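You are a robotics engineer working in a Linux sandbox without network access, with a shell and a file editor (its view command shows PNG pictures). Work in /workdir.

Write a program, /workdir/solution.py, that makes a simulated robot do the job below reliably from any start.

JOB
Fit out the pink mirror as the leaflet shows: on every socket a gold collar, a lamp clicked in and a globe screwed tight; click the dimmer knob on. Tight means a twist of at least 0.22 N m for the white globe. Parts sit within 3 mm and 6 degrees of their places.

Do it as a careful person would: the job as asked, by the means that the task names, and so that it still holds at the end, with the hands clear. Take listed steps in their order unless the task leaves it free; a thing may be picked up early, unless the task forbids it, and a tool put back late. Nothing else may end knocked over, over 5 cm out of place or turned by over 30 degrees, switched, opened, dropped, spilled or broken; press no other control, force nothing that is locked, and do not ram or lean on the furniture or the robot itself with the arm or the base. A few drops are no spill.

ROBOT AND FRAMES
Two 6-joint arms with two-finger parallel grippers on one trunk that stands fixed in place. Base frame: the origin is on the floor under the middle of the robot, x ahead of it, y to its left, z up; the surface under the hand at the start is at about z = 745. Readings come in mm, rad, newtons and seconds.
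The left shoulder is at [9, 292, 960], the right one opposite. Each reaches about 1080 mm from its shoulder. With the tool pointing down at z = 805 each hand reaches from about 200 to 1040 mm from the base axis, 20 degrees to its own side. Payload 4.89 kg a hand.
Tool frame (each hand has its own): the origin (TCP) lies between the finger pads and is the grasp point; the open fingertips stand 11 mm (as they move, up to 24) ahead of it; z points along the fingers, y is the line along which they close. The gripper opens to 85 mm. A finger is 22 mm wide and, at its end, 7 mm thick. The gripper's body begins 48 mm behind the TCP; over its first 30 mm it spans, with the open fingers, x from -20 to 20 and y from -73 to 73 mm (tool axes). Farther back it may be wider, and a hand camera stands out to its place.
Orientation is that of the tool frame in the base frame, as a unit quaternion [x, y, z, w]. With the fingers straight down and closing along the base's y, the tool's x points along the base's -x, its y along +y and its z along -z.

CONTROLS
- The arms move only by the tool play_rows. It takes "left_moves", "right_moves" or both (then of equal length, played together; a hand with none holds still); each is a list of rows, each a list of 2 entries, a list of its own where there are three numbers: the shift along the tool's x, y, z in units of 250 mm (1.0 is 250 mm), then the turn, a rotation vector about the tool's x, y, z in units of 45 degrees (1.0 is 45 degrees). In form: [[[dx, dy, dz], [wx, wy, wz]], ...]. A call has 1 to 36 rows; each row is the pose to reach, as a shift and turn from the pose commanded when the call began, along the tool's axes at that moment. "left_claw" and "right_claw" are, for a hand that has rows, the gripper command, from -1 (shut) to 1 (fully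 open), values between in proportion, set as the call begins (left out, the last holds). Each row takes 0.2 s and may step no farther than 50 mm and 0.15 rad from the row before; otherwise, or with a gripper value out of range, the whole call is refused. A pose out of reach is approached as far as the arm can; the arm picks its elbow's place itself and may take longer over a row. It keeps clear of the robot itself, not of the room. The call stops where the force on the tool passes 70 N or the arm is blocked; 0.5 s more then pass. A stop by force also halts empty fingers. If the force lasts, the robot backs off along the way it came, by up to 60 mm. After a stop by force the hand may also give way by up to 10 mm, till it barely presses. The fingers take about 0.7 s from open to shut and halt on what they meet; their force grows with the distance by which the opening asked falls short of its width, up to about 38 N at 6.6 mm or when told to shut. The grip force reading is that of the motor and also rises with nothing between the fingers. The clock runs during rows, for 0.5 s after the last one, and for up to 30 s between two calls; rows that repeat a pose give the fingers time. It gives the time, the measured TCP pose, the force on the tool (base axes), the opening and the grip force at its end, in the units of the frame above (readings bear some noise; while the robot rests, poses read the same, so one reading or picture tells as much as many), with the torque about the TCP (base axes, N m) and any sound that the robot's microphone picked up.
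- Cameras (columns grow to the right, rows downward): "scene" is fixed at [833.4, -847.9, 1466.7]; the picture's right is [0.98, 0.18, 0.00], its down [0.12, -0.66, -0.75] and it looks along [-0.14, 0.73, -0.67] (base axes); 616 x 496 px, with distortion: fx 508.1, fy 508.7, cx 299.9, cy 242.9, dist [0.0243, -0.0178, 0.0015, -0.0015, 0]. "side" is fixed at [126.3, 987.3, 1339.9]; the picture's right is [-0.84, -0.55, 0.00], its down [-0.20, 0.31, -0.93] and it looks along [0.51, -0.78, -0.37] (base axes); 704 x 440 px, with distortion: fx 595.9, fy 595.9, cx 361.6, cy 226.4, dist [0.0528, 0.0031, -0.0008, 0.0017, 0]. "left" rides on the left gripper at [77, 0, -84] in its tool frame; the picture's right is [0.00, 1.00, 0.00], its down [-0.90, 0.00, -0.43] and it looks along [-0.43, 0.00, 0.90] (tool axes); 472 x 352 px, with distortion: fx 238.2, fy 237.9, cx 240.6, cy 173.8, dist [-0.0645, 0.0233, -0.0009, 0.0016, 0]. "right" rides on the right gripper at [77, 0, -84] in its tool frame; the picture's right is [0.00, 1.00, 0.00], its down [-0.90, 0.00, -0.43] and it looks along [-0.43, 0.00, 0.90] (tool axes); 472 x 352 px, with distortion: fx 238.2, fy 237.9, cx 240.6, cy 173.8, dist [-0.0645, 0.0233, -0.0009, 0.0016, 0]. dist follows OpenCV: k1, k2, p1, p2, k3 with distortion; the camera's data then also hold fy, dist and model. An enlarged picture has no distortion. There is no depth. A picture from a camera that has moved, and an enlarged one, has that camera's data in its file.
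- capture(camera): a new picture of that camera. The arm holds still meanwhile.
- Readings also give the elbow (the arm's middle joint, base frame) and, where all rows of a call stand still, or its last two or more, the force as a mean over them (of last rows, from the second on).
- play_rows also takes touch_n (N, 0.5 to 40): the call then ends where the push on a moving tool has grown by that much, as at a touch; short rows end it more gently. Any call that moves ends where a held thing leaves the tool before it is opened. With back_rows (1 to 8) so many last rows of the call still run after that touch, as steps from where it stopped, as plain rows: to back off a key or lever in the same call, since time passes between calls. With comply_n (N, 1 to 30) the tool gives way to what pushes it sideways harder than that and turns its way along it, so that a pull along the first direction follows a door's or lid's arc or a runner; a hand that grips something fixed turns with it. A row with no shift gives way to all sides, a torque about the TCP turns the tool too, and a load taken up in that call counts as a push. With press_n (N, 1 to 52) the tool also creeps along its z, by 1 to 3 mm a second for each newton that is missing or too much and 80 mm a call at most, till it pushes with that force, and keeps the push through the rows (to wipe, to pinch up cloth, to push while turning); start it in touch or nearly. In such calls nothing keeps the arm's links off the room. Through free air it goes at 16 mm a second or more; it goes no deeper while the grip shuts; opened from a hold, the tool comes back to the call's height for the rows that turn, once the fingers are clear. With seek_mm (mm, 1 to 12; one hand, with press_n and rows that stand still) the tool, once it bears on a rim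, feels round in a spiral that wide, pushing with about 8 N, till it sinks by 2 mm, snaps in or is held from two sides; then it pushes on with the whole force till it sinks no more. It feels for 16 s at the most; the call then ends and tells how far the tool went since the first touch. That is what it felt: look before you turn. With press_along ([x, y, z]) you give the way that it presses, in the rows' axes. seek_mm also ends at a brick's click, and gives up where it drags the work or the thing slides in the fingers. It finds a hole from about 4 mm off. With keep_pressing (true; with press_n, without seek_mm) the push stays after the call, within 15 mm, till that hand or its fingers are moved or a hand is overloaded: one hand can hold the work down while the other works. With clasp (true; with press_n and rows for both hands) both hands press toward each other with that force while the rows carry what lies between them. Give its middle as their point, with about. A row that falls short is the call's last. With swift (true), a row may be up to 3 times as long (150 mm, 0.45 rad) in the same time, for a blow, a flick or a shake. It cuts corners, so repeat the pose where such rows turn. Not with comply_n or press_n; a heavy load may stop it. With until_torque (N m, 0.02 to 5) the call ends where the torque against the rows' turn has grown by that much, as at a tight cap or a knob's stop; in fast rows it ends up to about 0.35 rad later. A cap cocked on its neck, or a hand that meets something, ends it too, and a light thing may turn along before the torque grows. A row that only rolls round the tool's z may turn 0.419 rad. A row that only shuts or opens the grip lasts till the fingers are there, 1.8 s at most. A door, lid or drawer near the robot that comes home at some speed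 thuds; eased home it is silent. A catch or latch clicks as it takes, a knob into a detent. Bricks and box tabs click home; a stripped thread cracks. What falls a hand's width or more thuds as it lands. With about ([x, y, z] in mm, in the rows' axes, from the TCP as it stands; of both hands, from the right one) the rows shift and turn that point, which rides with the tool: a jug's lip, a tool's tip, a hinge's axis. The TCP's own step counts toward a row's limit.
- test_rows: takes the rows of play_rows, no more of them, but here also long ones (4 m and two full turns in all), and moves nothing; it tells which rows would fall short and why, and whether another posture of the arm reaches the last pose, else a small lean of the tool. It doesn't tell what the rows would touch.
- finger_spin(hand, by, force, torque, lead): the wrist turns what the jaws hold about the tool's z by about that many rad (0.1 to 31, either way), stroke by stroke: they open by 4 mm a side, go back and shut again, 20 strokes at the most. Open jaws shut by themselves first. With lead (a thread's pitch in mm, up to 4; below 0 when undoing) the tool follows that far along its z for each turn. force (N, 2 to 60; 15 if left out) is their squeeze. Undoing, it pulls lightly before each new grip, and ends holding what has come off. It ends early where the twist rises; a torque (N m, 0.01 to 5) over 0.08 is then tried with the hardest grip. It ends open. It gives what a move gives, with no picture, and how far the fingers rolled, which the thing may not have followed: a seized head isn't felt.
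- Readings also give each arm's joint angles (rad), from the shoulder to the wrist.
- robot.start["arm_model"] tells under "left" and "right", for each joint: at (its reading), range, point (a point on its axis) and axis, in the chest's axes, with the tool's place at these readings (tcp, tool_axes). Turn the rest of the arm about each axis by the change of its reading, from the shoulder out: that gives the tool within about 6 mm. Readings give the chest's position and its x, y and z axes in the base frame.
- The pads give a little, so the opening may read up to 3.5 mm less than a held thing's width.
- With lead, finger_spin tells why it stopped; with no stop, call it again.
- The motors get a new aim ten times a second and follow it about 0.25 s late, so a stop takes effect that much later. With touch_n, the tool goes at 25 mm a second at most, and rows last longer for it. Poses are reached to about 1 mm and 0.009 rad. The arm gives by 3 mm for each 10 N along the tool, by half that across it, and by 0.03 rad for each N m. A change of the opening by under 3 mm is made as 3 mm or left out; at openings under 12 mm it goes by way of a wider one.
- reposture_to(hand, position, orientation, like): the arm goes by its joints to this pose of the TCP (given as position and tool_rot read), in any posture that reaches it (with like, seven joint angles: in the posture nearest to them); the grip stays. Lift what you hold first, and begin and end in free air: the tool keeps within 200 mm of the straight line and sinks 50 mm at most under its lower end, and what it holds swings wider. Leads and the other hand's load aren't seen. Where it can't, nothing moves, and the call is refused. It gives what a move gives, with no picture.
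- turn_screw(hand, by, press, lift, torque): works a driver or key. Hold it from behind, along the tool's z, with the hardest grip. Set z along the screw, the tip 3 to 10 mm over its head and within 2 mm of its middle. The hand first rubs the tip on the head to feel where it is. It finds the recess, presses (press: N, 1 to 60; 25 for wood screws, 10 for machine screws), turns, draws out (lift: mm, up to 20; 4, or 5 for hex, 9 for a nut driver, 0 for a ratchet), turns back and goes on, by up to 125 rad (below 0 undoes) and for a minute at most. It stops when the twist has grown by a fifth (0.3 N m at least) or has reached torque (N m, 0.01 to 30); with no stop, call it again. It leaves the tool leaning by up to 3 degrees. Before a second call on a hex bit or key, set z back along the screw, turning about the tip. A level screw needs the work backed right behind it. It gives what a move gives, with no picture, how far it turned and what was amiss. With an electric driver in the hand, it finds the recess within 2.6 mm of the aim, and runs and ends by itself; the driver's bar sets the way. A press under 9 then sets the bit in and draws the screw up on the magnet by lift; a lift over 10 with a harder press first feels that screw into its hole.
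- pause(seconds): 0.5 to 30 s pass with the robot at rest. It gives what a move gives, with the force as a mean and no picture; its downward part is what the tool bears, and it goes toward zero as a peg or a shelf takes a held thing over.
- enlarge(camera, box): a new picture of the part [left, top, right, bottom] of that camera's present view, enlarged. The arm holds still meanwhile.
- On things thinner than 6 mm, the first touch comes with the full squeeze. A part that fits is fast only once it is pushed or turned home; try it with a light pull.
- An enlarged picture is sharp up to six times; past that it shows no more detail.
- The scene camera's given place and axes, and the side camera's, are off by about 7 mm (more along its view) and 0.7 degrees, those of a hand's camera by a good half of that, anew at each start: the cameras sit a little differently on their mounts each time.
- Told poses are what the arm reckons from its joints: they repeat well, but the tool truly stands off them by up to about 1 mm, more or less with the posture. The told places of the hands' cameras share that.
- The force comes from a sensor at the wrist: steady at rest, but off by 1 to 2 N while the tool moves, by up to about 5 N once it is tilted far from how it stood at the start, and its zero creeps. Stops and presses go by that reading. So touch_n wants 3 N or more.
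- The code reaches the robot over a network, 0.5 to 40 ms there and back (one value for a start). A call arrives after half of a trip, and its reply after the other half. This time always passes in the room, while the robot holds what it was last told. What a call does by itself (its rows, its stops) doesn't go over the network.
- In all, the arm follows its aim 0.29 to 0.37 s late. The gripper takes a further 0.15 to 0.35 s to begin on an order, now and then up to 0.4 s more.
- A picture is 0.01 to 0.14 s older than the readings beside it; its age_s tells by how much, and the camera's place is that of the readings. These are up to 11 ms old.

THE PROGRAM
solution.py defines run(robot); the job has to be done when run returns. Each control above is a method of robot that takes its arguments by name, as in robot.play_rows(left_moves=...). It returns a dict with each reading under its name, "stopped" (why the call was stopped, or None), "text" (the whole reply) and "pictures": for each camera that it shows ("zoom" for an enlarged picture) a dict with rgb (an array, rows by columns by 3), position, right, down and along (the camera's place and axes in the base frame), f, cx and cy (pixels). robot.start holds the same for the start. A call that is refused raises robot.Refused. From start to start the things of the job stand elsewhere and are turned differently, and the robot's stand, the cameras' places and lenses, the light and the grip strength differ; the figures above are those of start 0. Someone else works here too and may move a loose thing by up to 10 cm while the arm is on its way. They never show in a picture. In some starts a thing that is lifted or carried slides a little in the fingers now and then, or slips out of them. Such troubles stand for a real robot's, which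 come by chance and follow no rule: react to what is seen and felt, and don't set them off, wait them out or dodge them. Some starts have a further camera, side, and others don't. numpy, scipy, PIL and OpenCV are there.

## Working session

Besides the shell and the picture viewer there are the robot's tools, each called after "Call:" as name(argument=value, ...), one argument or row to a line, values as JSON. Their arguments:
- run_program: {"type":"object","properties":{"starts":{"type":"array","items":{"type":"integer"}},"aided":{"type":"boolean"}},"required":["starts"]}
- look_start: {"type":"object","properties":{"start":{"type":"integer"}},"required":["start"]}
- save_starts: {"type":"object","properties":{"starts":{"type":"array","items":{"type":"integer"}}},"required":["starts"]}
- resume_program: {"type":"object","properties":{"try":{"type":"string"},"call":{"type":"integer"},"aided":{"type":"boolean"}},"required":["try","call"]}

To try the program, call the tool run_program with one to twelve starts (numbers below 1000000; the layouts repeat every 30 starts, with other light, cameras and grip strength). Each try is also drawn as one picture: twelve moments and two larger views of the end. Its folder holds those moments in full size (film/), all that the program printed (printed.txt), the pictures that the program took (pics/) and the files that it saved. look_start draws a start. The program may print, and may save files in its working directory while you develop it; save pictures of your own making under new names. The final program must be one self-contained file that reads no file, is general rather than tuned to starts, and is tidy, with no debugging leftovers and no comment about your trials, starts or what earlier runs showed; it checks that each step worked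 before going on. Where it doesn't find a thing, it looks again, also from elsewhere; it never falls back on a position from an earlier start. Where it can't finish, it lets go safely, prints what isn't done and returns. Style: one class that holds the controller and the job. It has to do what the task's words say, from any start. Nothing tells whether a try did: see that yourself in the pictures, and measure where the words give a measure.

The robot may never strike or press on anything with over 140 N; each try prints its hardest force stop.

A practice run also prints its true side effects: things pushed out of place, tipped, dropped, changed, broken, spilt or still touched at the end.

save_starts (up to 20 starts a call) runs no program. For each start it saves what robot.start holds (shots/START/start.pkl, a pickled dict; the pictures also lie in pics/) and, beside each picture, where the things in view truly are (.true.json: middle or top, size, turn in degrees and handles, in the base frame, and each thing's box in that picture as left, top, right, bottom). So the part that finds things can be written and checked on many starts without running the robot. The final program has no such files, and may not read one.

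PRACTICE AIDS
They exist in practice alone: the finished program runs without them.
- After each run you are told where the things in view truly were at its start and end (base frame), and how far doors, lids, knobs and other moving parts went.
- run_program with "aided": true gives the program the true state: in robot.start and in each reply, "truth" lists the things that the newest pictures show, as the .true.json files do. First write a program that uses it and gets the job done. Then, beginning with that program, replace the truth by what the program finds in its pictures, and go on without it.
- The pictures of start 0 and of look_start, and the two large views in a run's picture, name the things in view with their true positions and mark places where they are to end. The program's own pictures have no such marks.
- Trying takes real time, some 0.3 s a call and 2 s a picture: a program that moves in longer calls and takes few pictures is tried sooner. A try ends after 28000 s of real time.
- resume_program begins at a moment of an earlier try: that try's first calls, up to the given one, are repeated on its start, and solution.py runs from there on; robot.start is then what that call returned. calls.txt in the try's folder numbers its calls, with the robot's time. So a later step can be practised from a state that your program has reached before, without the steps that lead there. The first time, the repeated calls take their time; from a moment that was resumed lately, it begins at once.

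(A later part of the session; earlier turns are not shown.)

Call:
run_program(
  starts=[121,122,124,125,128,129,130,131,132,133,134,137],
  aided=true,
)

```text
start 121: the program ran to its end; ended at 92 s after 73 calls; force stops 0; side effects: none; picture: runs/025_start121/film.png
truly, at the start (base frame, mm): pink vanity mirror middle [605.0, 10.0, 779.0], turned -90.0 degrees; gold collar middle [720.0, 264.0, 758.0], turned 179.0 degrees; gold collar middle [575.0, 250.0, 758.0], turned -1.0 degrees; gold collar middle [740.0, 201.0, 758.0], turned -179.0 degrees; gold collar middle [656.0, 355.0, 758.0], turned -90.0 degrees; gold collar middle [644.0, 292.0, 758.0], turned 150.0 degrees; gold collar middle [639.0, 204.0, 758.0], turned 75.0 degrees; yellow lamp capsule middle [581.0, 320.0, 761.0], turned -133.0 degrees; white globe middle [727.0, -192.0, 775.0], turned 170.0 degrees; yellow lamp capsule middle [804.0, 328.0, 752.0], turned -35.0 degrees; white globe middle [611.0, -299.0, 775.0], turned -122.0 degrees; yellow lamp capsule middle [796.0, 276.0, 754.0], turned -85.0 degrees; white globe middle [714.0, -293.0, 775.0], turned 26.0 degrees; yellow lamp capsule middle [480.0, 204.0, 761.0], turned -1.0 degrees; white globe middle [625.0, -190.0, 781.0], turned -90.0 degrees; yellow lamp capsule middle [437.0, 321.0, 752.0], turned -163.0 degrees
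truly, at the end (base frame, mm): pink vanity mirror middle [605.0, 10.0, 779.0], turned -90.0 degrees; gold collar middle [720.0, 264.0, 758.0], turned 179.0 degrees; gold collar middle [575.0, 250.0, 758.0], turned -1.0 degrees; gold collar middle [740.0, 201.0, 758.0], turned -179.0 degrees; gold collar middle [656.0, 355.0, 758.0], turned -90.0 degrees; gold collar middle [644.0, 292.0, 758.0], turned 150.0 degrees; gold collar middle [639.0, 204.0, 758.0], turned 75.0 degrees; yellow lamp capsule middle [581.0, 320.0, 761.0], turned -133.0 degrees; white globe middle [727.0, -192.0, 775.0], turned 170.0 degrees; yellow lamp capsule middle [804.0, 328.0, 752.0], turned -35.0 degrees; white globe middle [611.0, -299.0, 775.0], turned -122.0 degrees; yellow lamp capsule middle [796.0, 276.0, 754.0], turned -85.0 degrees; white globe middle [714.0, -293.0, 775.0], turned 26.0 degrees; yellow lamp capsule middle [480.0, 204.0, 761.0], turned -1.0 degrees; white globe middle [625.0, -190.0, 781.0], turned -90.0 degrees; yellow lamp capsule middle [437.0, 321.0, 752.0], turned -163.0 degrees
scan [6, 6, 6, 2, 6] after search [6, 6, 6, 2, 6] served ['lr', 'lr', 'lr', 'lr', 'lr', 'lr', 'lr']
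final [6, 6, 6, 2, 6]

start 122: the program ran to its end; ended at 109 s after 82 calls; force stops 0; side effects: none; picture: runs/025_start122/film.png
truly, at the start (base frame, mm): pink vanity mirror middle [762.0, -61.0, 779.0], turned -11.0 degrees; gold collar middle [886.0, 277.0, 758.0], turned -173.0 degrees; gold collar middle [927.0, 174.0, 758.0], turned -139.0 degrees; gold collar middle [880.0, 111.0, 758.0], turned -90.0 degrees; gold collar middle [806.0, 255.0, 758.0], turned -90.0 degrees; gold collar middle [813.0, 175.0, 758.0], turned -73.0 degrees; gold collar middle [806.0, 111.0, 758.0], turned -90.0 degrees; yellow lamp capsule middle [725.0, 255.0, 774.0], turned -90.0 degrees; white globe middle [832.0, -274.0, 775.0], turned 79.0 degrees; yellow lamp capsule middle [966.0, 260.0, 753.0], turned 118.0 degrees; white globe middle [798.0, -443.0, 775.0], turned 1.0 degrees; yellow lamp capsule middle [736.0, 314.0, 752.0], turned -38.0 degrees; white globe middle [768.0, -381.0, 775.0], turned 128.0 degrees; yellow lamp capsule middle [596.0, 142.0, 752.0], turned 77.0 degrees; white globe middle [775.0, -290.0, 781.0], turned -90.0 degrees; yellow lamp capsule middle [712.0, 324.0, 753.0], turned 161.0 degrees
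truly, at the end (base frame, mm): pink vanity mirror middle [762.0, -61.0, 779.0], turned -11.0 degrees; gold collar middle [886.0, 277.0, 758.0], turned -173.0 degrees; gold collar middle [927.0, 174.0, 758.0], turned -139.0 degrees; gold collar middle [880.0, 111.0, 758.0], turned -90.0 degrees; gold collar middle [806.0, 255.0, 758.0], turned -90.0 degrees; gold collar middle [813.0, 175.0, 758.0], turned -73.0 degrees; gold collar middle [806.0, 111.0, 758.0], turned -90.0 degrees; yellow lamp capsule middle [725.0, 255.0, 774.0], turned -90.0 degrees; white globe middle [832.0, -274.0, 775.0], turned 79.0 degrees; yellow lamp capsule middle [966.0, 260.0, 753.0], turned 118.0 degrees; white globe middle [798.0, -443.0, 775.0], turned 1.0 degrees; yellow lamp capsule middle [736.0, 314.0, 752.0], turned -38.0 degrees; white globe middle [768.0, -381.0, 775.0], turned 128.0 degrees; yellow lamp capsule middle [596.0, 142.0, 752.0], turned 77.0 degrees; white globe middle [775.0, -290.0, 781.0], turned -90.0 degrees; yellow lamp capsule middle [712.0, 324.0, 753.0], turned 161.0 degrees
scan [6, 6, 6, 1, 5] after search [6, 6, 6, 1, 5] served ['lr', '-', 'lr', 'r', 'lr', 'r', 'lr']
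final [6, 6, 6, 1, 5] l[972 265 751] t93 q0.58 c9s; l[741 320 751] t93 q0.56 c42s; l[710 315 751] t93 q0.44 c19s

start 124: the program ran to its end; ended at 93 s after 72 calls; force stops 0; side effects: none; picture: runs/025_start124/film.png
truly, at the start (base frame, mm): pink vanity mirror middle [655.0, 60.0, 779.0], turned -90.0 degrees; gold collar middle [847.0, 387.0, 755.0], turned 29.0 degrees; gold collar middle [780.0, 333.0, 758.0], turned -90.0 degrees; gold collar middle [780.0, 261.0, 758.0], turned -90.0 degrees; gold collar middle [728.0, 412.0, 758.0], turned 6.0 degrees; gold collar middle [630.0, 437.0, 758.0], turned -123.0 degrees; gold collar middle [706.0, 261.0, 758.0], turned -90.0 degrees; yellow lamp capsule middle [656.0, 292.0, 761.0], turned 93.0 degrees; white globe middle [771.0, -130.0, 775.0], turned 4.0 degrees; yellow lamp capsule middle [655.0, 369.0, 761.0], turned 81.0 degrees; white globe middle [752.0, -375.0, 766.0], turned -159.0 degrees; yellow lamp capsule middle [651.0, 324.0, 761.0], turned 2.0 degrees; white globe middle [874.0, -201.0, 766.0], turned -2.0 degrees; yellow lamp capsule middle [533.0, 291.0, 761.0], turned -21.0 degrees; white globe middle [675.0, -140.0, 781.0], turned -90.0 degrees; yellow lamp capsule middle [527.0, 228.0, 761.0], turned -32.0 degrees
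truly, at the end (base frame, mm): pink vanity mirror middle [655.0, 60.0, 779.0], turned -90.0 degrees; gold collar middle [847.0, 387.0, 755.0], turned 29.0 degrees; gold collar middle [780.0, 333.0, 758.0], turned -90.0 degrees; gold collar middle [780.0, 261.0, 758.0], turned -90.0 degrees; gold collar middle [728.0, 412.0, 758.0], turned 6.0 degrees; gold collar middle [630.0, 437.0, 758.0], turned -123.0 degrees; gold collar middle [706.0, 261.0, 758.0], turned -90.0 degrees; yellow lamp capsule middle [656.0, 292.0, 761.0], turned 93.0 degrees; white globe middle [771.0, -130.0, 775.0], turned 4.0 degrees; yellow lamp capsule middle [655.0, 369.0, 761.0], turned 81.0 degrees; white globe middle [752.0, -375.0, 766.0], turned -159.0 degrees; yellow lamp capsule middle [651.0, 324.0, 761.0], turned 2.0 degrees; white globe middle [874.0, -201.0, 766.0], turned -2.0 degrees; yellow lamp capsule middle [533.0, 291.0, 761.0], turned -21.0 degrees; white globe middle [675.0, -140.0, 781.0], turned -90.0 degrees; yellow lamp capsule middle [527.0, 228.0, 761.0], turned -32.0 degrees
scan [6, 6, 6, 1, 6] after search [6, 6, 6, 1, 6] served ['lr', 'lr', 'lr', 'lr', 'lr', 'lr', 'lr']
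final [6, 6, 6, 1, 6]

start 125: the program ran to its end; ended at 106 s after 80 calls; force stops 0; side effects: none; picture: runs/025_start125/film.png
truly, at the start (base frame, mm): pink vanity mirror middle [655.0, 110.0, 779.0], turned -90.0 degrees; gold collar middle [839.0, 465.0, 757.0], turned 76.0 degrees; gold collar middle [807.0, 375.0, 758.0], turned -143.0 degrees; gold collar middle [780.0, 311.0, 758.0], turned -90.0 degrees; gold collar middle [675.0, 493.0, 758.0], turned 46.0 degrees; gold collar middle [706.0, 383.0, 758.0], turned -90.0 degrees; gold collar middle [706.0, 311.0, 758.0], turned -90.0 degrees; yellow lamp capsule middle [646.0, 423.0, 761.0], turned 137.0 degrees; white globe middle [807.0, -106.0, 775.0], turned 173.0 degrees; yellow lamp capsule middle [786.0, 480.0, 761.0], turned 93.0 degrees; white globe middle [679.0, -321.0, 766.0], turned -38.0 degrees; yellow lamp capsule middle [657.0, 387.0, 761.0], turned -97.0 degrees; white globe middle [798.0, -175.0, 775.0], turned 132.0 degrees; yellow lamp capsule middle [491.0, 304.0, 752.0], turned 139.0 degrees; white globe middle [675.0, -90.0, 781.0], turned -90.0 degrees; yellow lamp capsule middle [598.0, 377.0, 761.0], turned -26.0 degrees
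truly, at the end (base frame, mm): pink vanity mirror middle [655.0, 110.0, 779.0], turned -90.0 degrees; gold collar middle [839.0, 465.0, 757.0], turned 76.0 degrees; gold collar middle [807.0, 375.0, 758.0], turned -143.0 degrees; gold collar middle [780.0, 311.0, 758.0], turned -90.0 degrees; gold collar middle [675.0, 493.0, 758.0], turned 46.0 degrees; gold collar middle [706.0, 383.0, 758.0], turned -90.0 degrees; gold collar middle [706.0, 311.0, 758.0], turned -90.0 degrees; yellow lamp capsule middle [646.0, 423.0, 761.0], turned 137.0 degrees; white globe middle [807.0, -106.0, 775.0], turned 173.0 degrees; yellow lamp capsule middle [786.0, 480.0, 761.0], turned 93.0 degrees; white globe middle [679.0, -321.0, 766.0], turned -38.0 degrees; yellow lamp capsule middle [657.0, 387.0, 761.0], turned -97.0 degrees; white globe middle [798.0, -175.0, 775.0], turned 132.0 degrees; yellow lamp capsule middle [491.0, 304.0, 752.0], turned 139.0 degrees; white globe middle [675.0, -90.0, 781.0], turned -90.0 degrees; yellow lamp capsule middle [598.0, 377.0, 761.0], turned -26.0 degrees
scan [6, 6, 6, 1, 6] after search [6, 6, 6, 1, 6] served ['l', 'lr', 'lr', 'lr', 'lr', 'lr', 'lr']
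final [6, 6, 6, 1, 6]

start 128: the program ran to its end; ended at 98 s after 78 calls; force stops 0; side effects: none; picture: runs/025_start128/film.png
truly, at the start (base frame, mm): pink vanity mirror middle [705.0, -40.0, 779.0], turned -90.0 degrees; gold collar middle [830.0, 305.0, 758.0], turned -90.0 degrees; gold collar middle [792.0, 226.0, 758.0], turned -115.0 degrees; gold collar middle [858.0, 135.0, 758.0], turned 80.0 degrees; gold collar middle [733.0, 333.0, 758.0], turned -123.0 degrees; gold collar middle [729.0, 247.0, 758.0], turned -2.0 degrees; gold collar middle [756.0, 161.0, 758.0], turned -90.0 degrees; yellow lamp capsule middle [872.0, 333.0, 761.0], turned -7.0 degrees; white globe middle [810.0, -240.0, 781.0], turned -90.0 degrees; yellow lamp capsule middle [704.0, 362.0, 752.0], turned -101.0 degrees; white globe middle [874.0, -316.0, 775.0], turned 127.0 degrees; yellow lamp capsule middle [903.0, 240.0, 752.0], turned -21.0 degrees; white globe middle [710.0, -397.0, 775.0], turned 68.0 degrees; yellow lamp capsule middle [575.0, 379.0, 753.0], turned -120.0 degrees; white globe middle [725.0, -240.0, 781.0], turned -90.0 degrees; yellow lamp capsule middle [527.0, 302.0, 752.0], turned 131.0 degrees
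truly, at the end (base frame, mm): pink vanity mirror middle [705.0, -40.0, 779.0], turned -90.0 degrees; gold collar middle [830.0, 305.0, 758.0], turned -90.0 degrees; gold collar middle [792.0, 226.0, 758.0], turned -115.0 degrees; gold collar middle [858.0, 135.0, 758.0], turned 80.0 degrees; gold collar middle [733.0, 333.0, 758.0], turned -123.0 degrees; gold collar middle [729.0, 247.0, 758.0], turned -2.0 degrees; gold collar middle [756.0, 161.0, 758.0], turned -90.0 degrees; yellow lamp capsule middle [872.0, 333.0, 761.0], turned -7.0 degrees; white globe middle [810.0, -240.0, 781.0], turned -90.0 degrees; yellow lamp capsule middle [704.0, 362.0, 752.0], turned -101.0 degrees; white globe middle [874.0, -316.0, 775.0], turned 127.0 degrees; yellow lamp capsule middle [903.0, 240.0, 752.0], turned -21.0 degrees; white globe middle [710.0, -397.0, 775.0], turned 68.0 degrees; yellow lamp capsule middle [575.0, 379.0, 753.0], turned -120.0 degrees; white globe middle [725.0, -240.0, 781.0], turned -90.0 degrees; yellow lamp capsule middle [527.0, 302.0, 752.0], turned 131.0 degrees
scan [6, 6, 6, 1, 6] after search [6, 6, 6, 1, 6] served ['lr', 'r', 'lr', 'lr', 'lr', 'lr', 'lr']
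final [6, 6, 6, 1, 6] l[900 232 752] t93 q0.44 c7s

start 129: the program ran to its end; ended at 93 s after 71 calls; force stops 0; side effects: none; picture: runs/025_start129/film.png
truly, at the start (base frame, mm): pink vanity mirror middle [714.0, -29.0, 779.0], turned -1.0 degrees; gold collar middle [823.0, 321.0, 758.0], turned 136.0 degrees; gold collar middle [895.0, 309.0, 756.0], turned -125.0 degrees; gold collar middle [830.0, 211.0, 758.0], turned -90.0 degrees; gold collar middle [756.0, 355.0, 758.0], turned -90.0 degrees; gold collar middle [756.0, 283.0, 758.0], turned -90.0 degrees; gold collar middle [749.0, 222.0, 758.0], turned 158.0 degrees; yellow lamp capsule middle [698.0, 323.0, 761.0], turned 161.0 degrees; white globe middle [837.0, -190.0, 775.0], turned 9.0 degrees; yellow lamp capsule middle [699.0, 381.0, 761.0], turned 85.0 degrees; white globe middle [860.0, -308.0, 775.0], turned -134.0 degrees; yellow lamp capsule middle [682.0, 177.0, 761.0], turned -14.0 degrees; white globe middle [883.0, -404.0, 766.0], turned 158.0 degrees; yellow lamp capsule middle [637.0, 134.0, 761.0], turned -33.0 degrees; white globe middle [753.0, -202.0, 775.0], turned -96.0 degrees; yellow lamp capsule middle [518.0, 137.0, 752.0], turned 157.0 degrees
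truly, at the end (base frame, mm): pink vanity mirror middle [714.0, -29.0, 779.0], turned -1.0 degrees; gold collar middle [823.0, 321.0, 758.0], turned 136.0 degrees; gold collar middle [895.0, 309.0, 756.0], turned -125.0 degrees; gold collar middle [830.0, 211.0, 758.0], turned -90.0 degrees; gold collar middle [756.0, 355.0, 758.0], turned -90.0 degrees; gold collar middle [756.0, 283.0, 758.0], turned -90.0 degrees; gold collar middle [749.0, 222.0, 758.0], turned 158.0 degrees; yellow lamp capsule middle [698.0, 323.0, 761.0], turned 161.0 degrees; white globe middle [837.0, -190.0, 775.0], turned 9.0 degrees; yellow lamp capsule middle [699.0, 381.0, 761.0], turned 85.0 degrees; white globe middle [860.0, -308.0, 775.0], turned -134.0 degrees; yellow lamp capsule middle [682.0, 177.0, 761.0], turned -14.0 degrees; white globe middle [883.0, -404.0, 766.0], turned 158.0 degrees; yellow lamp capsule middle [637.0, 134.0, 761.0], turned -33.0 degrees; white globe middle [753.0, -202.0, 775.0], turned -96.0 degrees; yellow lamp capsule middle [518.0, 137.0, 752.0], turned 157.0 degrees
scan [6, 6, 6, 1, 6] after search [6, 6, 6, 1, 6] served ['lr', 'lr', 'lr', 'lr', 'lr', 'r', 'lr']
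final [6, 6, 6, 1, 6]

start 130: the program ran to its end; ended at 96 s after 78 calls; force stops 0; side effects: none; picture: runs/025_start130/film.png
truly, at the start (base frame, mm): pink vanity mirror middle [705.0, -90.0, 779.0], turned -90.0 degrees; gold collar middle [872.0, 259.0, 758.0], turned -4.0 degrees; gold collar middle [877.0, 190.0, 758.0], turned 164.0 degrees; gold collar middle [830.0, 111.0, 758.0], turned -90.0 degrees; gold collar middle [797.0, 256.0, 758.0], turned 97.0 degrees; gold collar middle [756.0, 183.0, 758.0], turned -90.0 degrees; gold collar middle [756.0, 111.0, 758.0], turned -90.0 degrees; yellow lamp capsule middle [651.0, 351.0, 753.0], turned -69.0 degrees; white globe middle [810.0, -290.0, 781.0], turned -90.0 degrees; yellow lamp capsule middle [710.0, 165.0, 761.0], turned 111.0 degrees; white globe middle [790.0, -509.0, 766.0], turned 22.0 degrees; yellow lamp capsule middle [688.0, 219.0, 761.0], turned -18.0 degrees; white globe middle [755.0, -423.0, 775.0], turned 170.0 degrees; yellow lamp capsule middle [575.0, 91.0, 761.0], turned -147.0 degrees; white globe middle [740.0, -289.0, 775.0], turned -45.0 degrees; yellow lamp capsule middle [651.0, 260.0, 761.0], turned -157.0 degrees
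truly, at the end (base frame, mm): pink vanity mirror middle [705.0, -90.0, 779.0], turned -90.0 degrees; gold collar middle [872.0, 259.0, 758.0], turned -4.0 degrees; gold collar middle [877.0, 190.0, 758.0], turned 164.0 degrees; gold collar middle [830.0, 111.0, 758.0], turned -90.0 degrees; gold collar middle [797.0, 256.0, 758.0], turned 97.0 degrees; gold collar middle [756.0, 183.0, 758.0], turned -90.0 degrees; gold collar middle [756.0, 111.0, 758.0], turned -90.0 degrees; yellow lamp capsule middle [651.0, 351.0, 753.0], turned -69.0 degrees; white globe middle [810.0, -290.0, 781.0], turned -90.0 degrees; yellow lamp capsule middle [710.0, 165.0, 761.0], turned 111.0 degrees; white globe middle [790.0, -509.0, 766.0], turned 22.0 degrees; yellow lamp capsule middle [688.0, 219.0, 761.0], turned -18.0 degrees; white globe middle [755.0, -423.0, 775.0], turned 170.0 degrees; yellow lamp capsule middle [575.0, 91.0, 761.0], turned -147.0 degrees; white globe middle [740.0, -289.0, 775.0], turned -45.0 degrees; yellow lamp capsule middle [651.0, 260.0, 761.0], turned -157.0 degrees
scan [6, 6, 6, 1, 6] after search [6, 6, 6, 1, 6] served ['lr', 'r', 'lr', 'lr', 'lr', 'lr', 'lr']
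final [6, 6, 6, 1, 6] l[646 266 760] t93 q0.61 c50s

start 131: the program ran to its end; ended at 107 s after 82 calls; force stops 0; side effects: none; picture: runs/025_start131/film.png
truly, at the start (base frame, mm): pink vanity mirror middle [655.0, 110.0, 779.0], turned -90.0 degrees; gold collar middle [780.0, 455.0, 758.0], turned -90.0 degrees; gold collar middle [780.0, 383.0, 758.0], turned -90.0 degrees; gold collar middle [780.0, 311.0, 758.0], turned -90.0 degrees; gold collar middle [846.0, 414.0, 755.0], turned -48.0 degrees; gold collar middle [706.0, 383.0, 758.0], turned -90.0 degrees; gold collar middle [706.0, 311.0, 758.0], turned -90.0 degrees; yellow lamp capsule middle [703.0, 511.0, 752.0], turned -44.0 degrees; white globe middle [801.0, -88.0, 775.0], turned 157.0 degrees; yellow lamp capsule middle [669.0, 504.0, 752.0], turned 78.0 degrees; white globe middle [678.0, -178.0, 775.0], turned 82.0 degrees; yellow lamp capsule middle [836.0, 559.0, 753.0], turned 96.0 degrees; white globe middle [680.0, -359.0, 766.0], turned -17.0 degrees; yellow lamp capsule middle [625.0, 418.0, 761.0], turned 38.0 degrees; white globe middle [659.0, -79.0, 775.0], turned 106.0 degrees; yellow lamp capsule middle [481.0, 434.0, 752.0], turned 114.0 degrees
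truly, at the end (base frame, mm): pink vanity mirror middle [655.0, 110.0, 779.0], turned -90.0 degrees; gold collar middle [780.0, 455.0, 758.0], turned -90.0 degrees; gold collar middle [780.0, 383.0, 758.0], turned -90.0 degrees; gold collar middle [780.0, 311.0, 758.0], turned -90.0 degrees; gold collar middle [846.0, 414.0, 755.0], turned -48.0 degrees; gold collar middle [706.0, 383.0, 758.0], turned -90.0 degrees; gold collar middle [706.0, 311.0, 758.0], turned -90.0 degrees; yellow lamp capsule middle [703.0, 511.0, 752.0], turned -44.0 degrees; white globe middle [801.0, -88.0, 775.0], turned 157.0 degrees; yellow lamp capsule middle [669.0, 504.0, 752.0], turned 78.0 degrees; white globe middle [678.0, -178.0, 775.0], turned 81.0 degrees; yellow lamp capsule middle [836.0, 559.0, 753.0], turned 96.0 degrees; white globe middle [680.0, -359.0, 766.0], turned -17.0 degrees; yellow lamp capsule middle [625.0, 418.0, 761.0], turned 38.0 degrees; white globe middle [659.0, -79.0, 775.0], turned 106.0 degrees; yellow lamp capsule middle [481.0, 434.0, 752.0], turned 114.0 degrees
scan [6, 6, 6, 1, 6] after search [6, 6, 6, 1, 6] served ['l', 'lr', 'lr', 'lr', 'lr', 'lr', 'lr']
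final [6, 6, 6, 1, 6] l[678 504 752] t93 q0.48 c62s

start 132: the program ran to its end; ended at 105 s after 83 calls; force stops 0; side effects: none; picture: runs/025_start132/film.png
truly, at the start (base frame, mm): pink vanity mirror middle [605.0, 10.0, 779.0], turned -90.0 degrees; gold collar middle [730.0, 355.0, 758.0], turned -90.0 degrees; gold collar middle [770.0, 289.0, 758.0], turned 52.0 degrees; gold collar middle [747.0, 214.0, 758.0], turned -91.0 degrees; gold collar middle [589.0, 400.0, 756.0], turned -172.0 degrees; gold collar middle [637.0, 278.0, 758.0], turned -97.0 degrees; gold collar middle [656.0, 211.0, 758.0], turned -90.0 degrees; yellow lamp capsule middle [618.0, 472.0, 753.0], turned 116.0 degrees; white globe middle [710.0, -190.0, 781.0], turned -90.0 degrees; yellow lamp capsule middle [661.0, 353.0, 761.0], turned 75.0 degrees; white globe middle [607.0, -253.0, 775.0], turned -15.0 degrees; yellow lamp capsule middle [588.0, 176.0, 761.0], turned 9.0 degrees; white globe middle [782.0, -411.0, 766.0], turned 37.0 degrees; yellow lamp capsule middle [425.0, 316.0, 753.0], turned -147.0 degrees; white globe middle [753.0, 21.0, 775.0], turned 83.0 degrees; yellow lamp capsule middle [485.0, 180.0, 761.0], turned -107.0 degrees
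truly, at the end (base frame, mm): pink vanity mirror middle [605.0, 10.0, 779.0], turned -90.0 degrees; gold collar middle [730.0, 355.0, 758.0], turned -90.0 degrees; gold collar middle [770.0, 289.0, 758.0], turned 52.0 degrees; gold collar middle [747.0, 214.0, 758.0], turned -91.0 degrees; gold collar middle [589.0, 400.0, 756.0], turned -172.0 degrees; gold collar middle [637.0, 278.0, 758.0], turned -97.0 degrees; gold collar middle [656.0, 211.0, 758.0], turned -90.0 degrees; yellow lamp capsule middle [618.0, 472.0, 753.0], turned 116.0 degrees; white globe middle [710.0, -190.0, 781.0], turned -90.0 degrees; yellow lamp capsule middle [661.0, 353.0, 761.0], turned 75.0 degrees; white globe middle [607.0, -253.0, 775.0], turned -15.0 degrees; yellow lamp capsule middle [588.0, 176.0, 761.0], turned 9.0 degrees; white globe middle [782.0, -411.0, 766.0], turned 37.0 degrees; yellow lamp capsule middle [425.0, 316.0, 753.0], turned -147.0 degrees; white globe middle [753.0, 21.0, 775.0], turned 83.0 degrees; yellow lamp capsule middle [485.0, 180.0, 761.0], turned -107.0 degrees
scan [6, 6, 6, 1, 6] after search [6, 6, 6, 1, 6] served ['lr', 'lr', 'lr', 'lr', 'lr', 'lr', 'lr']
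final [6, 6, 6, 1, 6]

start 133: the program ran to its end; ended at 126 s after 93 calls; force stops 0; side effects: none; picture: runs/025_start133/film.png
truly, at the start (base frame, mm): pink vanity mirror middle [605.0, 60.0, 779.0], turned -90.0 degrees; gold collar middle [716.0, 448.0, 756.0], turned 67.0 degrees; gold collar middle [751.0, 358.0, 758.0], turned -175.0 degrees; gold collar middle [756.0, 166.0, 758.0], turned 166.0 degrees; gold collar middle [586.0, 371.0, 758.0], turned -179.0 degrees; gold collar middle [656.0, 333.0, 758.0], turned -90.0 degrees; gold collar middle [654.0, 276.0, 758.0], turned -99.0 degrees; yellow lamp capsule middle [795.0, 310.0, 758.0], turned -21.0 degrees; white globe middle [720.0, -130.0, 775.0], turned -138.0 degrees; yellow lamp capsule middle [613.0, 425.0, 761.0], turned 77.0 degrees; white globe middle [783.0, -232.0, 775.0], turned 180.0 degrees; yellow lamp capsule middle [575.0, 232.0, 761.0], turned -99.0 degrees; white globe middle [804.0, -325.0, 767.0], turned 79.0 degrees; yellow lamp capsule middle [494.0, 339.0, 761.0], turned -29.0 degrees; white globe middle [627.0, -123.0, 775.0], turned 89.0 degrees; yellow lamp capsule middle [440.0, 449.0, 752.0], turned -3.0 degrees
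truly, at the end (base frame, mm): pink vanity mirror middle [605.0, 60.0, 779.0], turned -90.0 degrees; gold collar middle [716.0, 448.0, 756.0], turned 67.0 degrees; gold collar middle [751.0, 358.0, 758.0], turned -175.0 degrees; gold collar middle [756.0, 166.0, 758.0], turned 166.0 degrees; gold collar middle [586.0, 371.0, 758.0], turned -179.0 degrees; gold collar middle [656.0, 333.0, 758.0], turned -90.0 degrees; gold collar middle [654.0, 276.0, 758.0], turned -99.0 degrees; yellow lamp capsule middle [795.0, 310.0, 758.0], turned -22.0 degrees; white globe middle [720.0, -130.0, 775.0], turned -138.0 degrees; yellow lamp capsule middle [613.0, 425.0, 761.0], turned 77.0 degrees; white globe middle [783.0, -232.0, 775.0], turned 180.0 degrees; yellow lamp capsule middle [575.0, 232.0, 761.0], turned -99.0 degrees; white globe middle [804.0, -325.0, 767.0], turned 79.0 degrees; yellow lamp capsule middle [494.0, 339.0, 761.0], turned -29.0 degrees; white globe middle [627.0, -123.0, 775.0], turned 89.0 degrees; yellow lamp capsule middle [440.0, 449.0, 752.0], turned -3.0 degrees
scan [6, 6, 6, 1, 6] after search [6, 6, 6, 1, 6] served ['lr', 'lr', 'lr', 'lr', 'lr', 'lr', 'lr']
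final [6, 6, 6, 1, 6] g[ 631 -123  775] t79 q0.72 c19s; l[539 457 752] t93 q0.57 c53s

start 134: the program ran to its end; ended at 99 s after 78 calls; force stops 0; side effects: none; picture: runs/025_start134/film.png
truly, at the start (base frame, mm): pink vanity mirror middle [605.0, -90.0, 779.0], turned -90.0 degrees; gold collar middle [741.0, 190.0, 758.0], turned -54.0 degrees; gold collar middle [786.0, 285.0, 756.0], turned 61.0 degrees; gold collar middle [745.0, 121.0, 758.0], turned 29.0 degrees; gold collar middle [628.0, 268.0, 758.0], turned 155.0 degrees; gold collar middle [656.0, 183.0, 758.0], turned -90.0 degrees; gold collar middle [656.0, 111.0, 758.0], turned -90.0 degrees; yellow lamp capsule middle [601.0, 86.0, 761.0], turned 108.0 degrees; white globe middle [696.0, -279.0, 775.0], turned -119.0 degrees; yellow lamp capsule middle [585.0, 148.0, 761.0], turned 22.0 degrees; white globe middle [668.0, -357.0, 775.0], turned -156.0 degrees; yellow lamp capsule middle [577.0, 217.0, 761.0], turned 43.0 degrees; white globe middle [756.0, -430.0, 775.0], turned 72.0 degrees; yellow lamp capsule middle [458.0, 327.0, 753.0], turned -54.0 degrees; white globe middle [625.0, -290.0, 781.0], turned -90.0 degrees; yellow lamp capsule middle [434.0, 87.0, 752.0], turned 2.0 degrees
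truly, at the end (base frame, mm): pink vanity mirror middle [605.0, -90.0, 779.0], turned -90.0 degrees; gold collar middle [741.0, 190.0, 758.0], turned -54.0 degrees; gold collar middle [786.0, 285.0, 756.0], turned 61.0 degrees; gold collar middle [745.0, 121.0, 758.0], turned 29.0 degrees; gold collar middle [628.0, 268.0, 758.0], turned 155.0 degrees; gold collar middle [656.0, 183.0, 758.0], turned -90.0 degrees; gold collar middle [656.0, 111.0, 758.0], turned -90.0 degrees; yellow lamp capsule middle [601.0, 86.0, 761.0], turned 108.0 degrees; white globe middle [696.0, -279.0, 775.0], turned -119.0 degrees; yellow lamp capsule middle [585.0, 148.0, 761.0], turned 22.0 degrees; white globe middle [668.0, -357.0, 775.0], turned -156.0 degrees; yellow lamp capsule middle [577.0, 217.0, 761.0], turned 43.0 degrees; white globe middle [756.0, -430.0, 775.0], turned 72.0 degrees; yellow lamp capsule middle [458.0, 327.0, 753.0], turned -54.0 degrees; white globe middle [625.0, -290.0, 781.0], turned -90.0 degrees; yellow lamp capsule middle [434.0, 87.0, 752.0], turned 2.0 degrees
scan [6, 6, 6, 2, 6] after search [6, 6, 6, 2, 6] served ['lr', 'lr', 'lr', 'lr', 'lr', 'lr', 'lr']
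final [6, 6, 6, 1, 6]

start 137: the program ran to its end; ended at 210 s after 121 calls; force stops 0; side effects: none; picture: runs/025_start137/film.png
truly, at the start (base frame, mm): pink vanity mirror middle [655.0, 10.0, 779.0], turned -90.0 degrees; gold collar middle [834.0, 375.0, 758.0], turned 47.0 degrees; gold collar middle [780.0, 283.0, 758.0], turned -90.0 degrees; gold collar middle [797.0, 216.0, 758.0], turned 60.0 degrees; gold collar middle [757.0, 362.0, 758.0], turned -115.0 degrees; gold collar middle [710.0, 272.0, 758.0], turned -90.0 degrees; gold collar middle [706.0, 211.0, 758.0], turned -90.0 degrees; yellow lamp capsule middle [711.0, 404.0, 752.0], turned 90.0 degrees; white globe middle [760.0, -190.0, 781.0], turned -90.0 degrees; yellow lamp capsule middle [663.0, 246.0, 761.0], turned -71.0 degrees; white globe middle [791.0, -416.0, 766.0], turned -64.0 degrees; yellow lamp capsule middle [647.0, 329.0, 761.0], turned 178.0 degrees; white globe middle [750.0, -442.0, 766.0], turned 173.0 degrees; yellow lamp capsule middle [498.0, 324.0, 752.0], turned -159.0 degrees; white globe middle [692.0, -175.0, 775.0], turned 20.0 degrees; yellow lamp capsule middle [478.0, 263.0, 752.0], turned 108.0 degrees
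truly, at the end (base frame, mm): pink vanity mirror middle [655.0, 10.0, 779.0], turned -90.0 degrees; gold collar middle [834.0, 375.0, 758.0], turned 47.0 degrees; gold collar middle [780.0, 283.0, 758.0], turned -90.0 degrees; gold collar middle [797.0, 216.0, 758.0], turned 60.0 degrees; gold collar middle [757.0, 362.0, 758.0], turned -115.0 degrees; gold collar middle [710.0, 272.0, 758.0], turned -90.0 degrees; gold collar middle [706.0, 211.0, 758.0], turned -90.0 degrees; yellow lamp capsule middle [711.0, 404.0, 752.0], turned 90.0 degrees; white globe middle [760.0, -190.0, 781.0], turned -90.0 degrees; yellow lamp capsule middle [663.0, 246.0, 761.0], turned -71.0 degrees; white globe middle [791.0, -416.0, 766.0], turned -64.0 degrees; yellow lamp capsule middle [647.0, 329.0, 761.0], turned 178.0 degrees; white globe middle [750.0, -442.0, 766.0], turned 173.0 degrees; yellow lamp capsule middle [498.0, 324.0, 752.0], turned -159.0 degrees; white globe middle [692.0, -175.0, 775.0], turned 20.0 degrees; yellow lamp capsule middle [478.0, 263.0, 752.0], turned 108.0 degrees
scan [6, 6, 5, 1, 6] after search [6, 6, 5, 1, 6] served ['lr', 'lr', 'lr', 'lr', 'lr', 'lr', 'lr']
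final [6, 6, 5, 1, 6] l[501 316 751] t93 q0.63 c52s
```

```bash
cd /workdir && ls && wc -l src/*.py && ls runs | tail -30
```

```text
__pycache__
base_explore.py
build.py
dv.py
ed.py
fix0_left.npy
fix0_right.npy
gb.pkl
lg.sh
mont.py
pics
runs
shots
sm.sh
solution.py
src
src_bak_024
st.py
start0
t_all.py
t_det.py
t_det0.py
t_mock.py
t_park.py
t_pick.py
t_plan.py
t_show.py
t_snap.py
t_tint.py
tr.py
v
x_base.py
x_cal.py
x_exp.py
x_m1.py
x_vis.py
  560 src/a_head.py
  500 src/b_job.py
  617 src/b_work.py
    4 src/c_run.py
   24 src/d_a.py
    2 src/d_full.py
   18 src/d_survey.py
   93 src/dev.py
 1818 total
008_start0
009_start0
010_start0
011_start0
012_start1
012_start2
013_start0
014_start2
015_start33
016_start36
017_start43
018_start73
019_start16
020_start46
021_start63
022_start37
023_start66
024_start75
025_start121
025_start122
025_start124
025_start125
025_start128
025_start129
025_start130
025_start131
025_start132
025_start133
025_start134
025_start137
```

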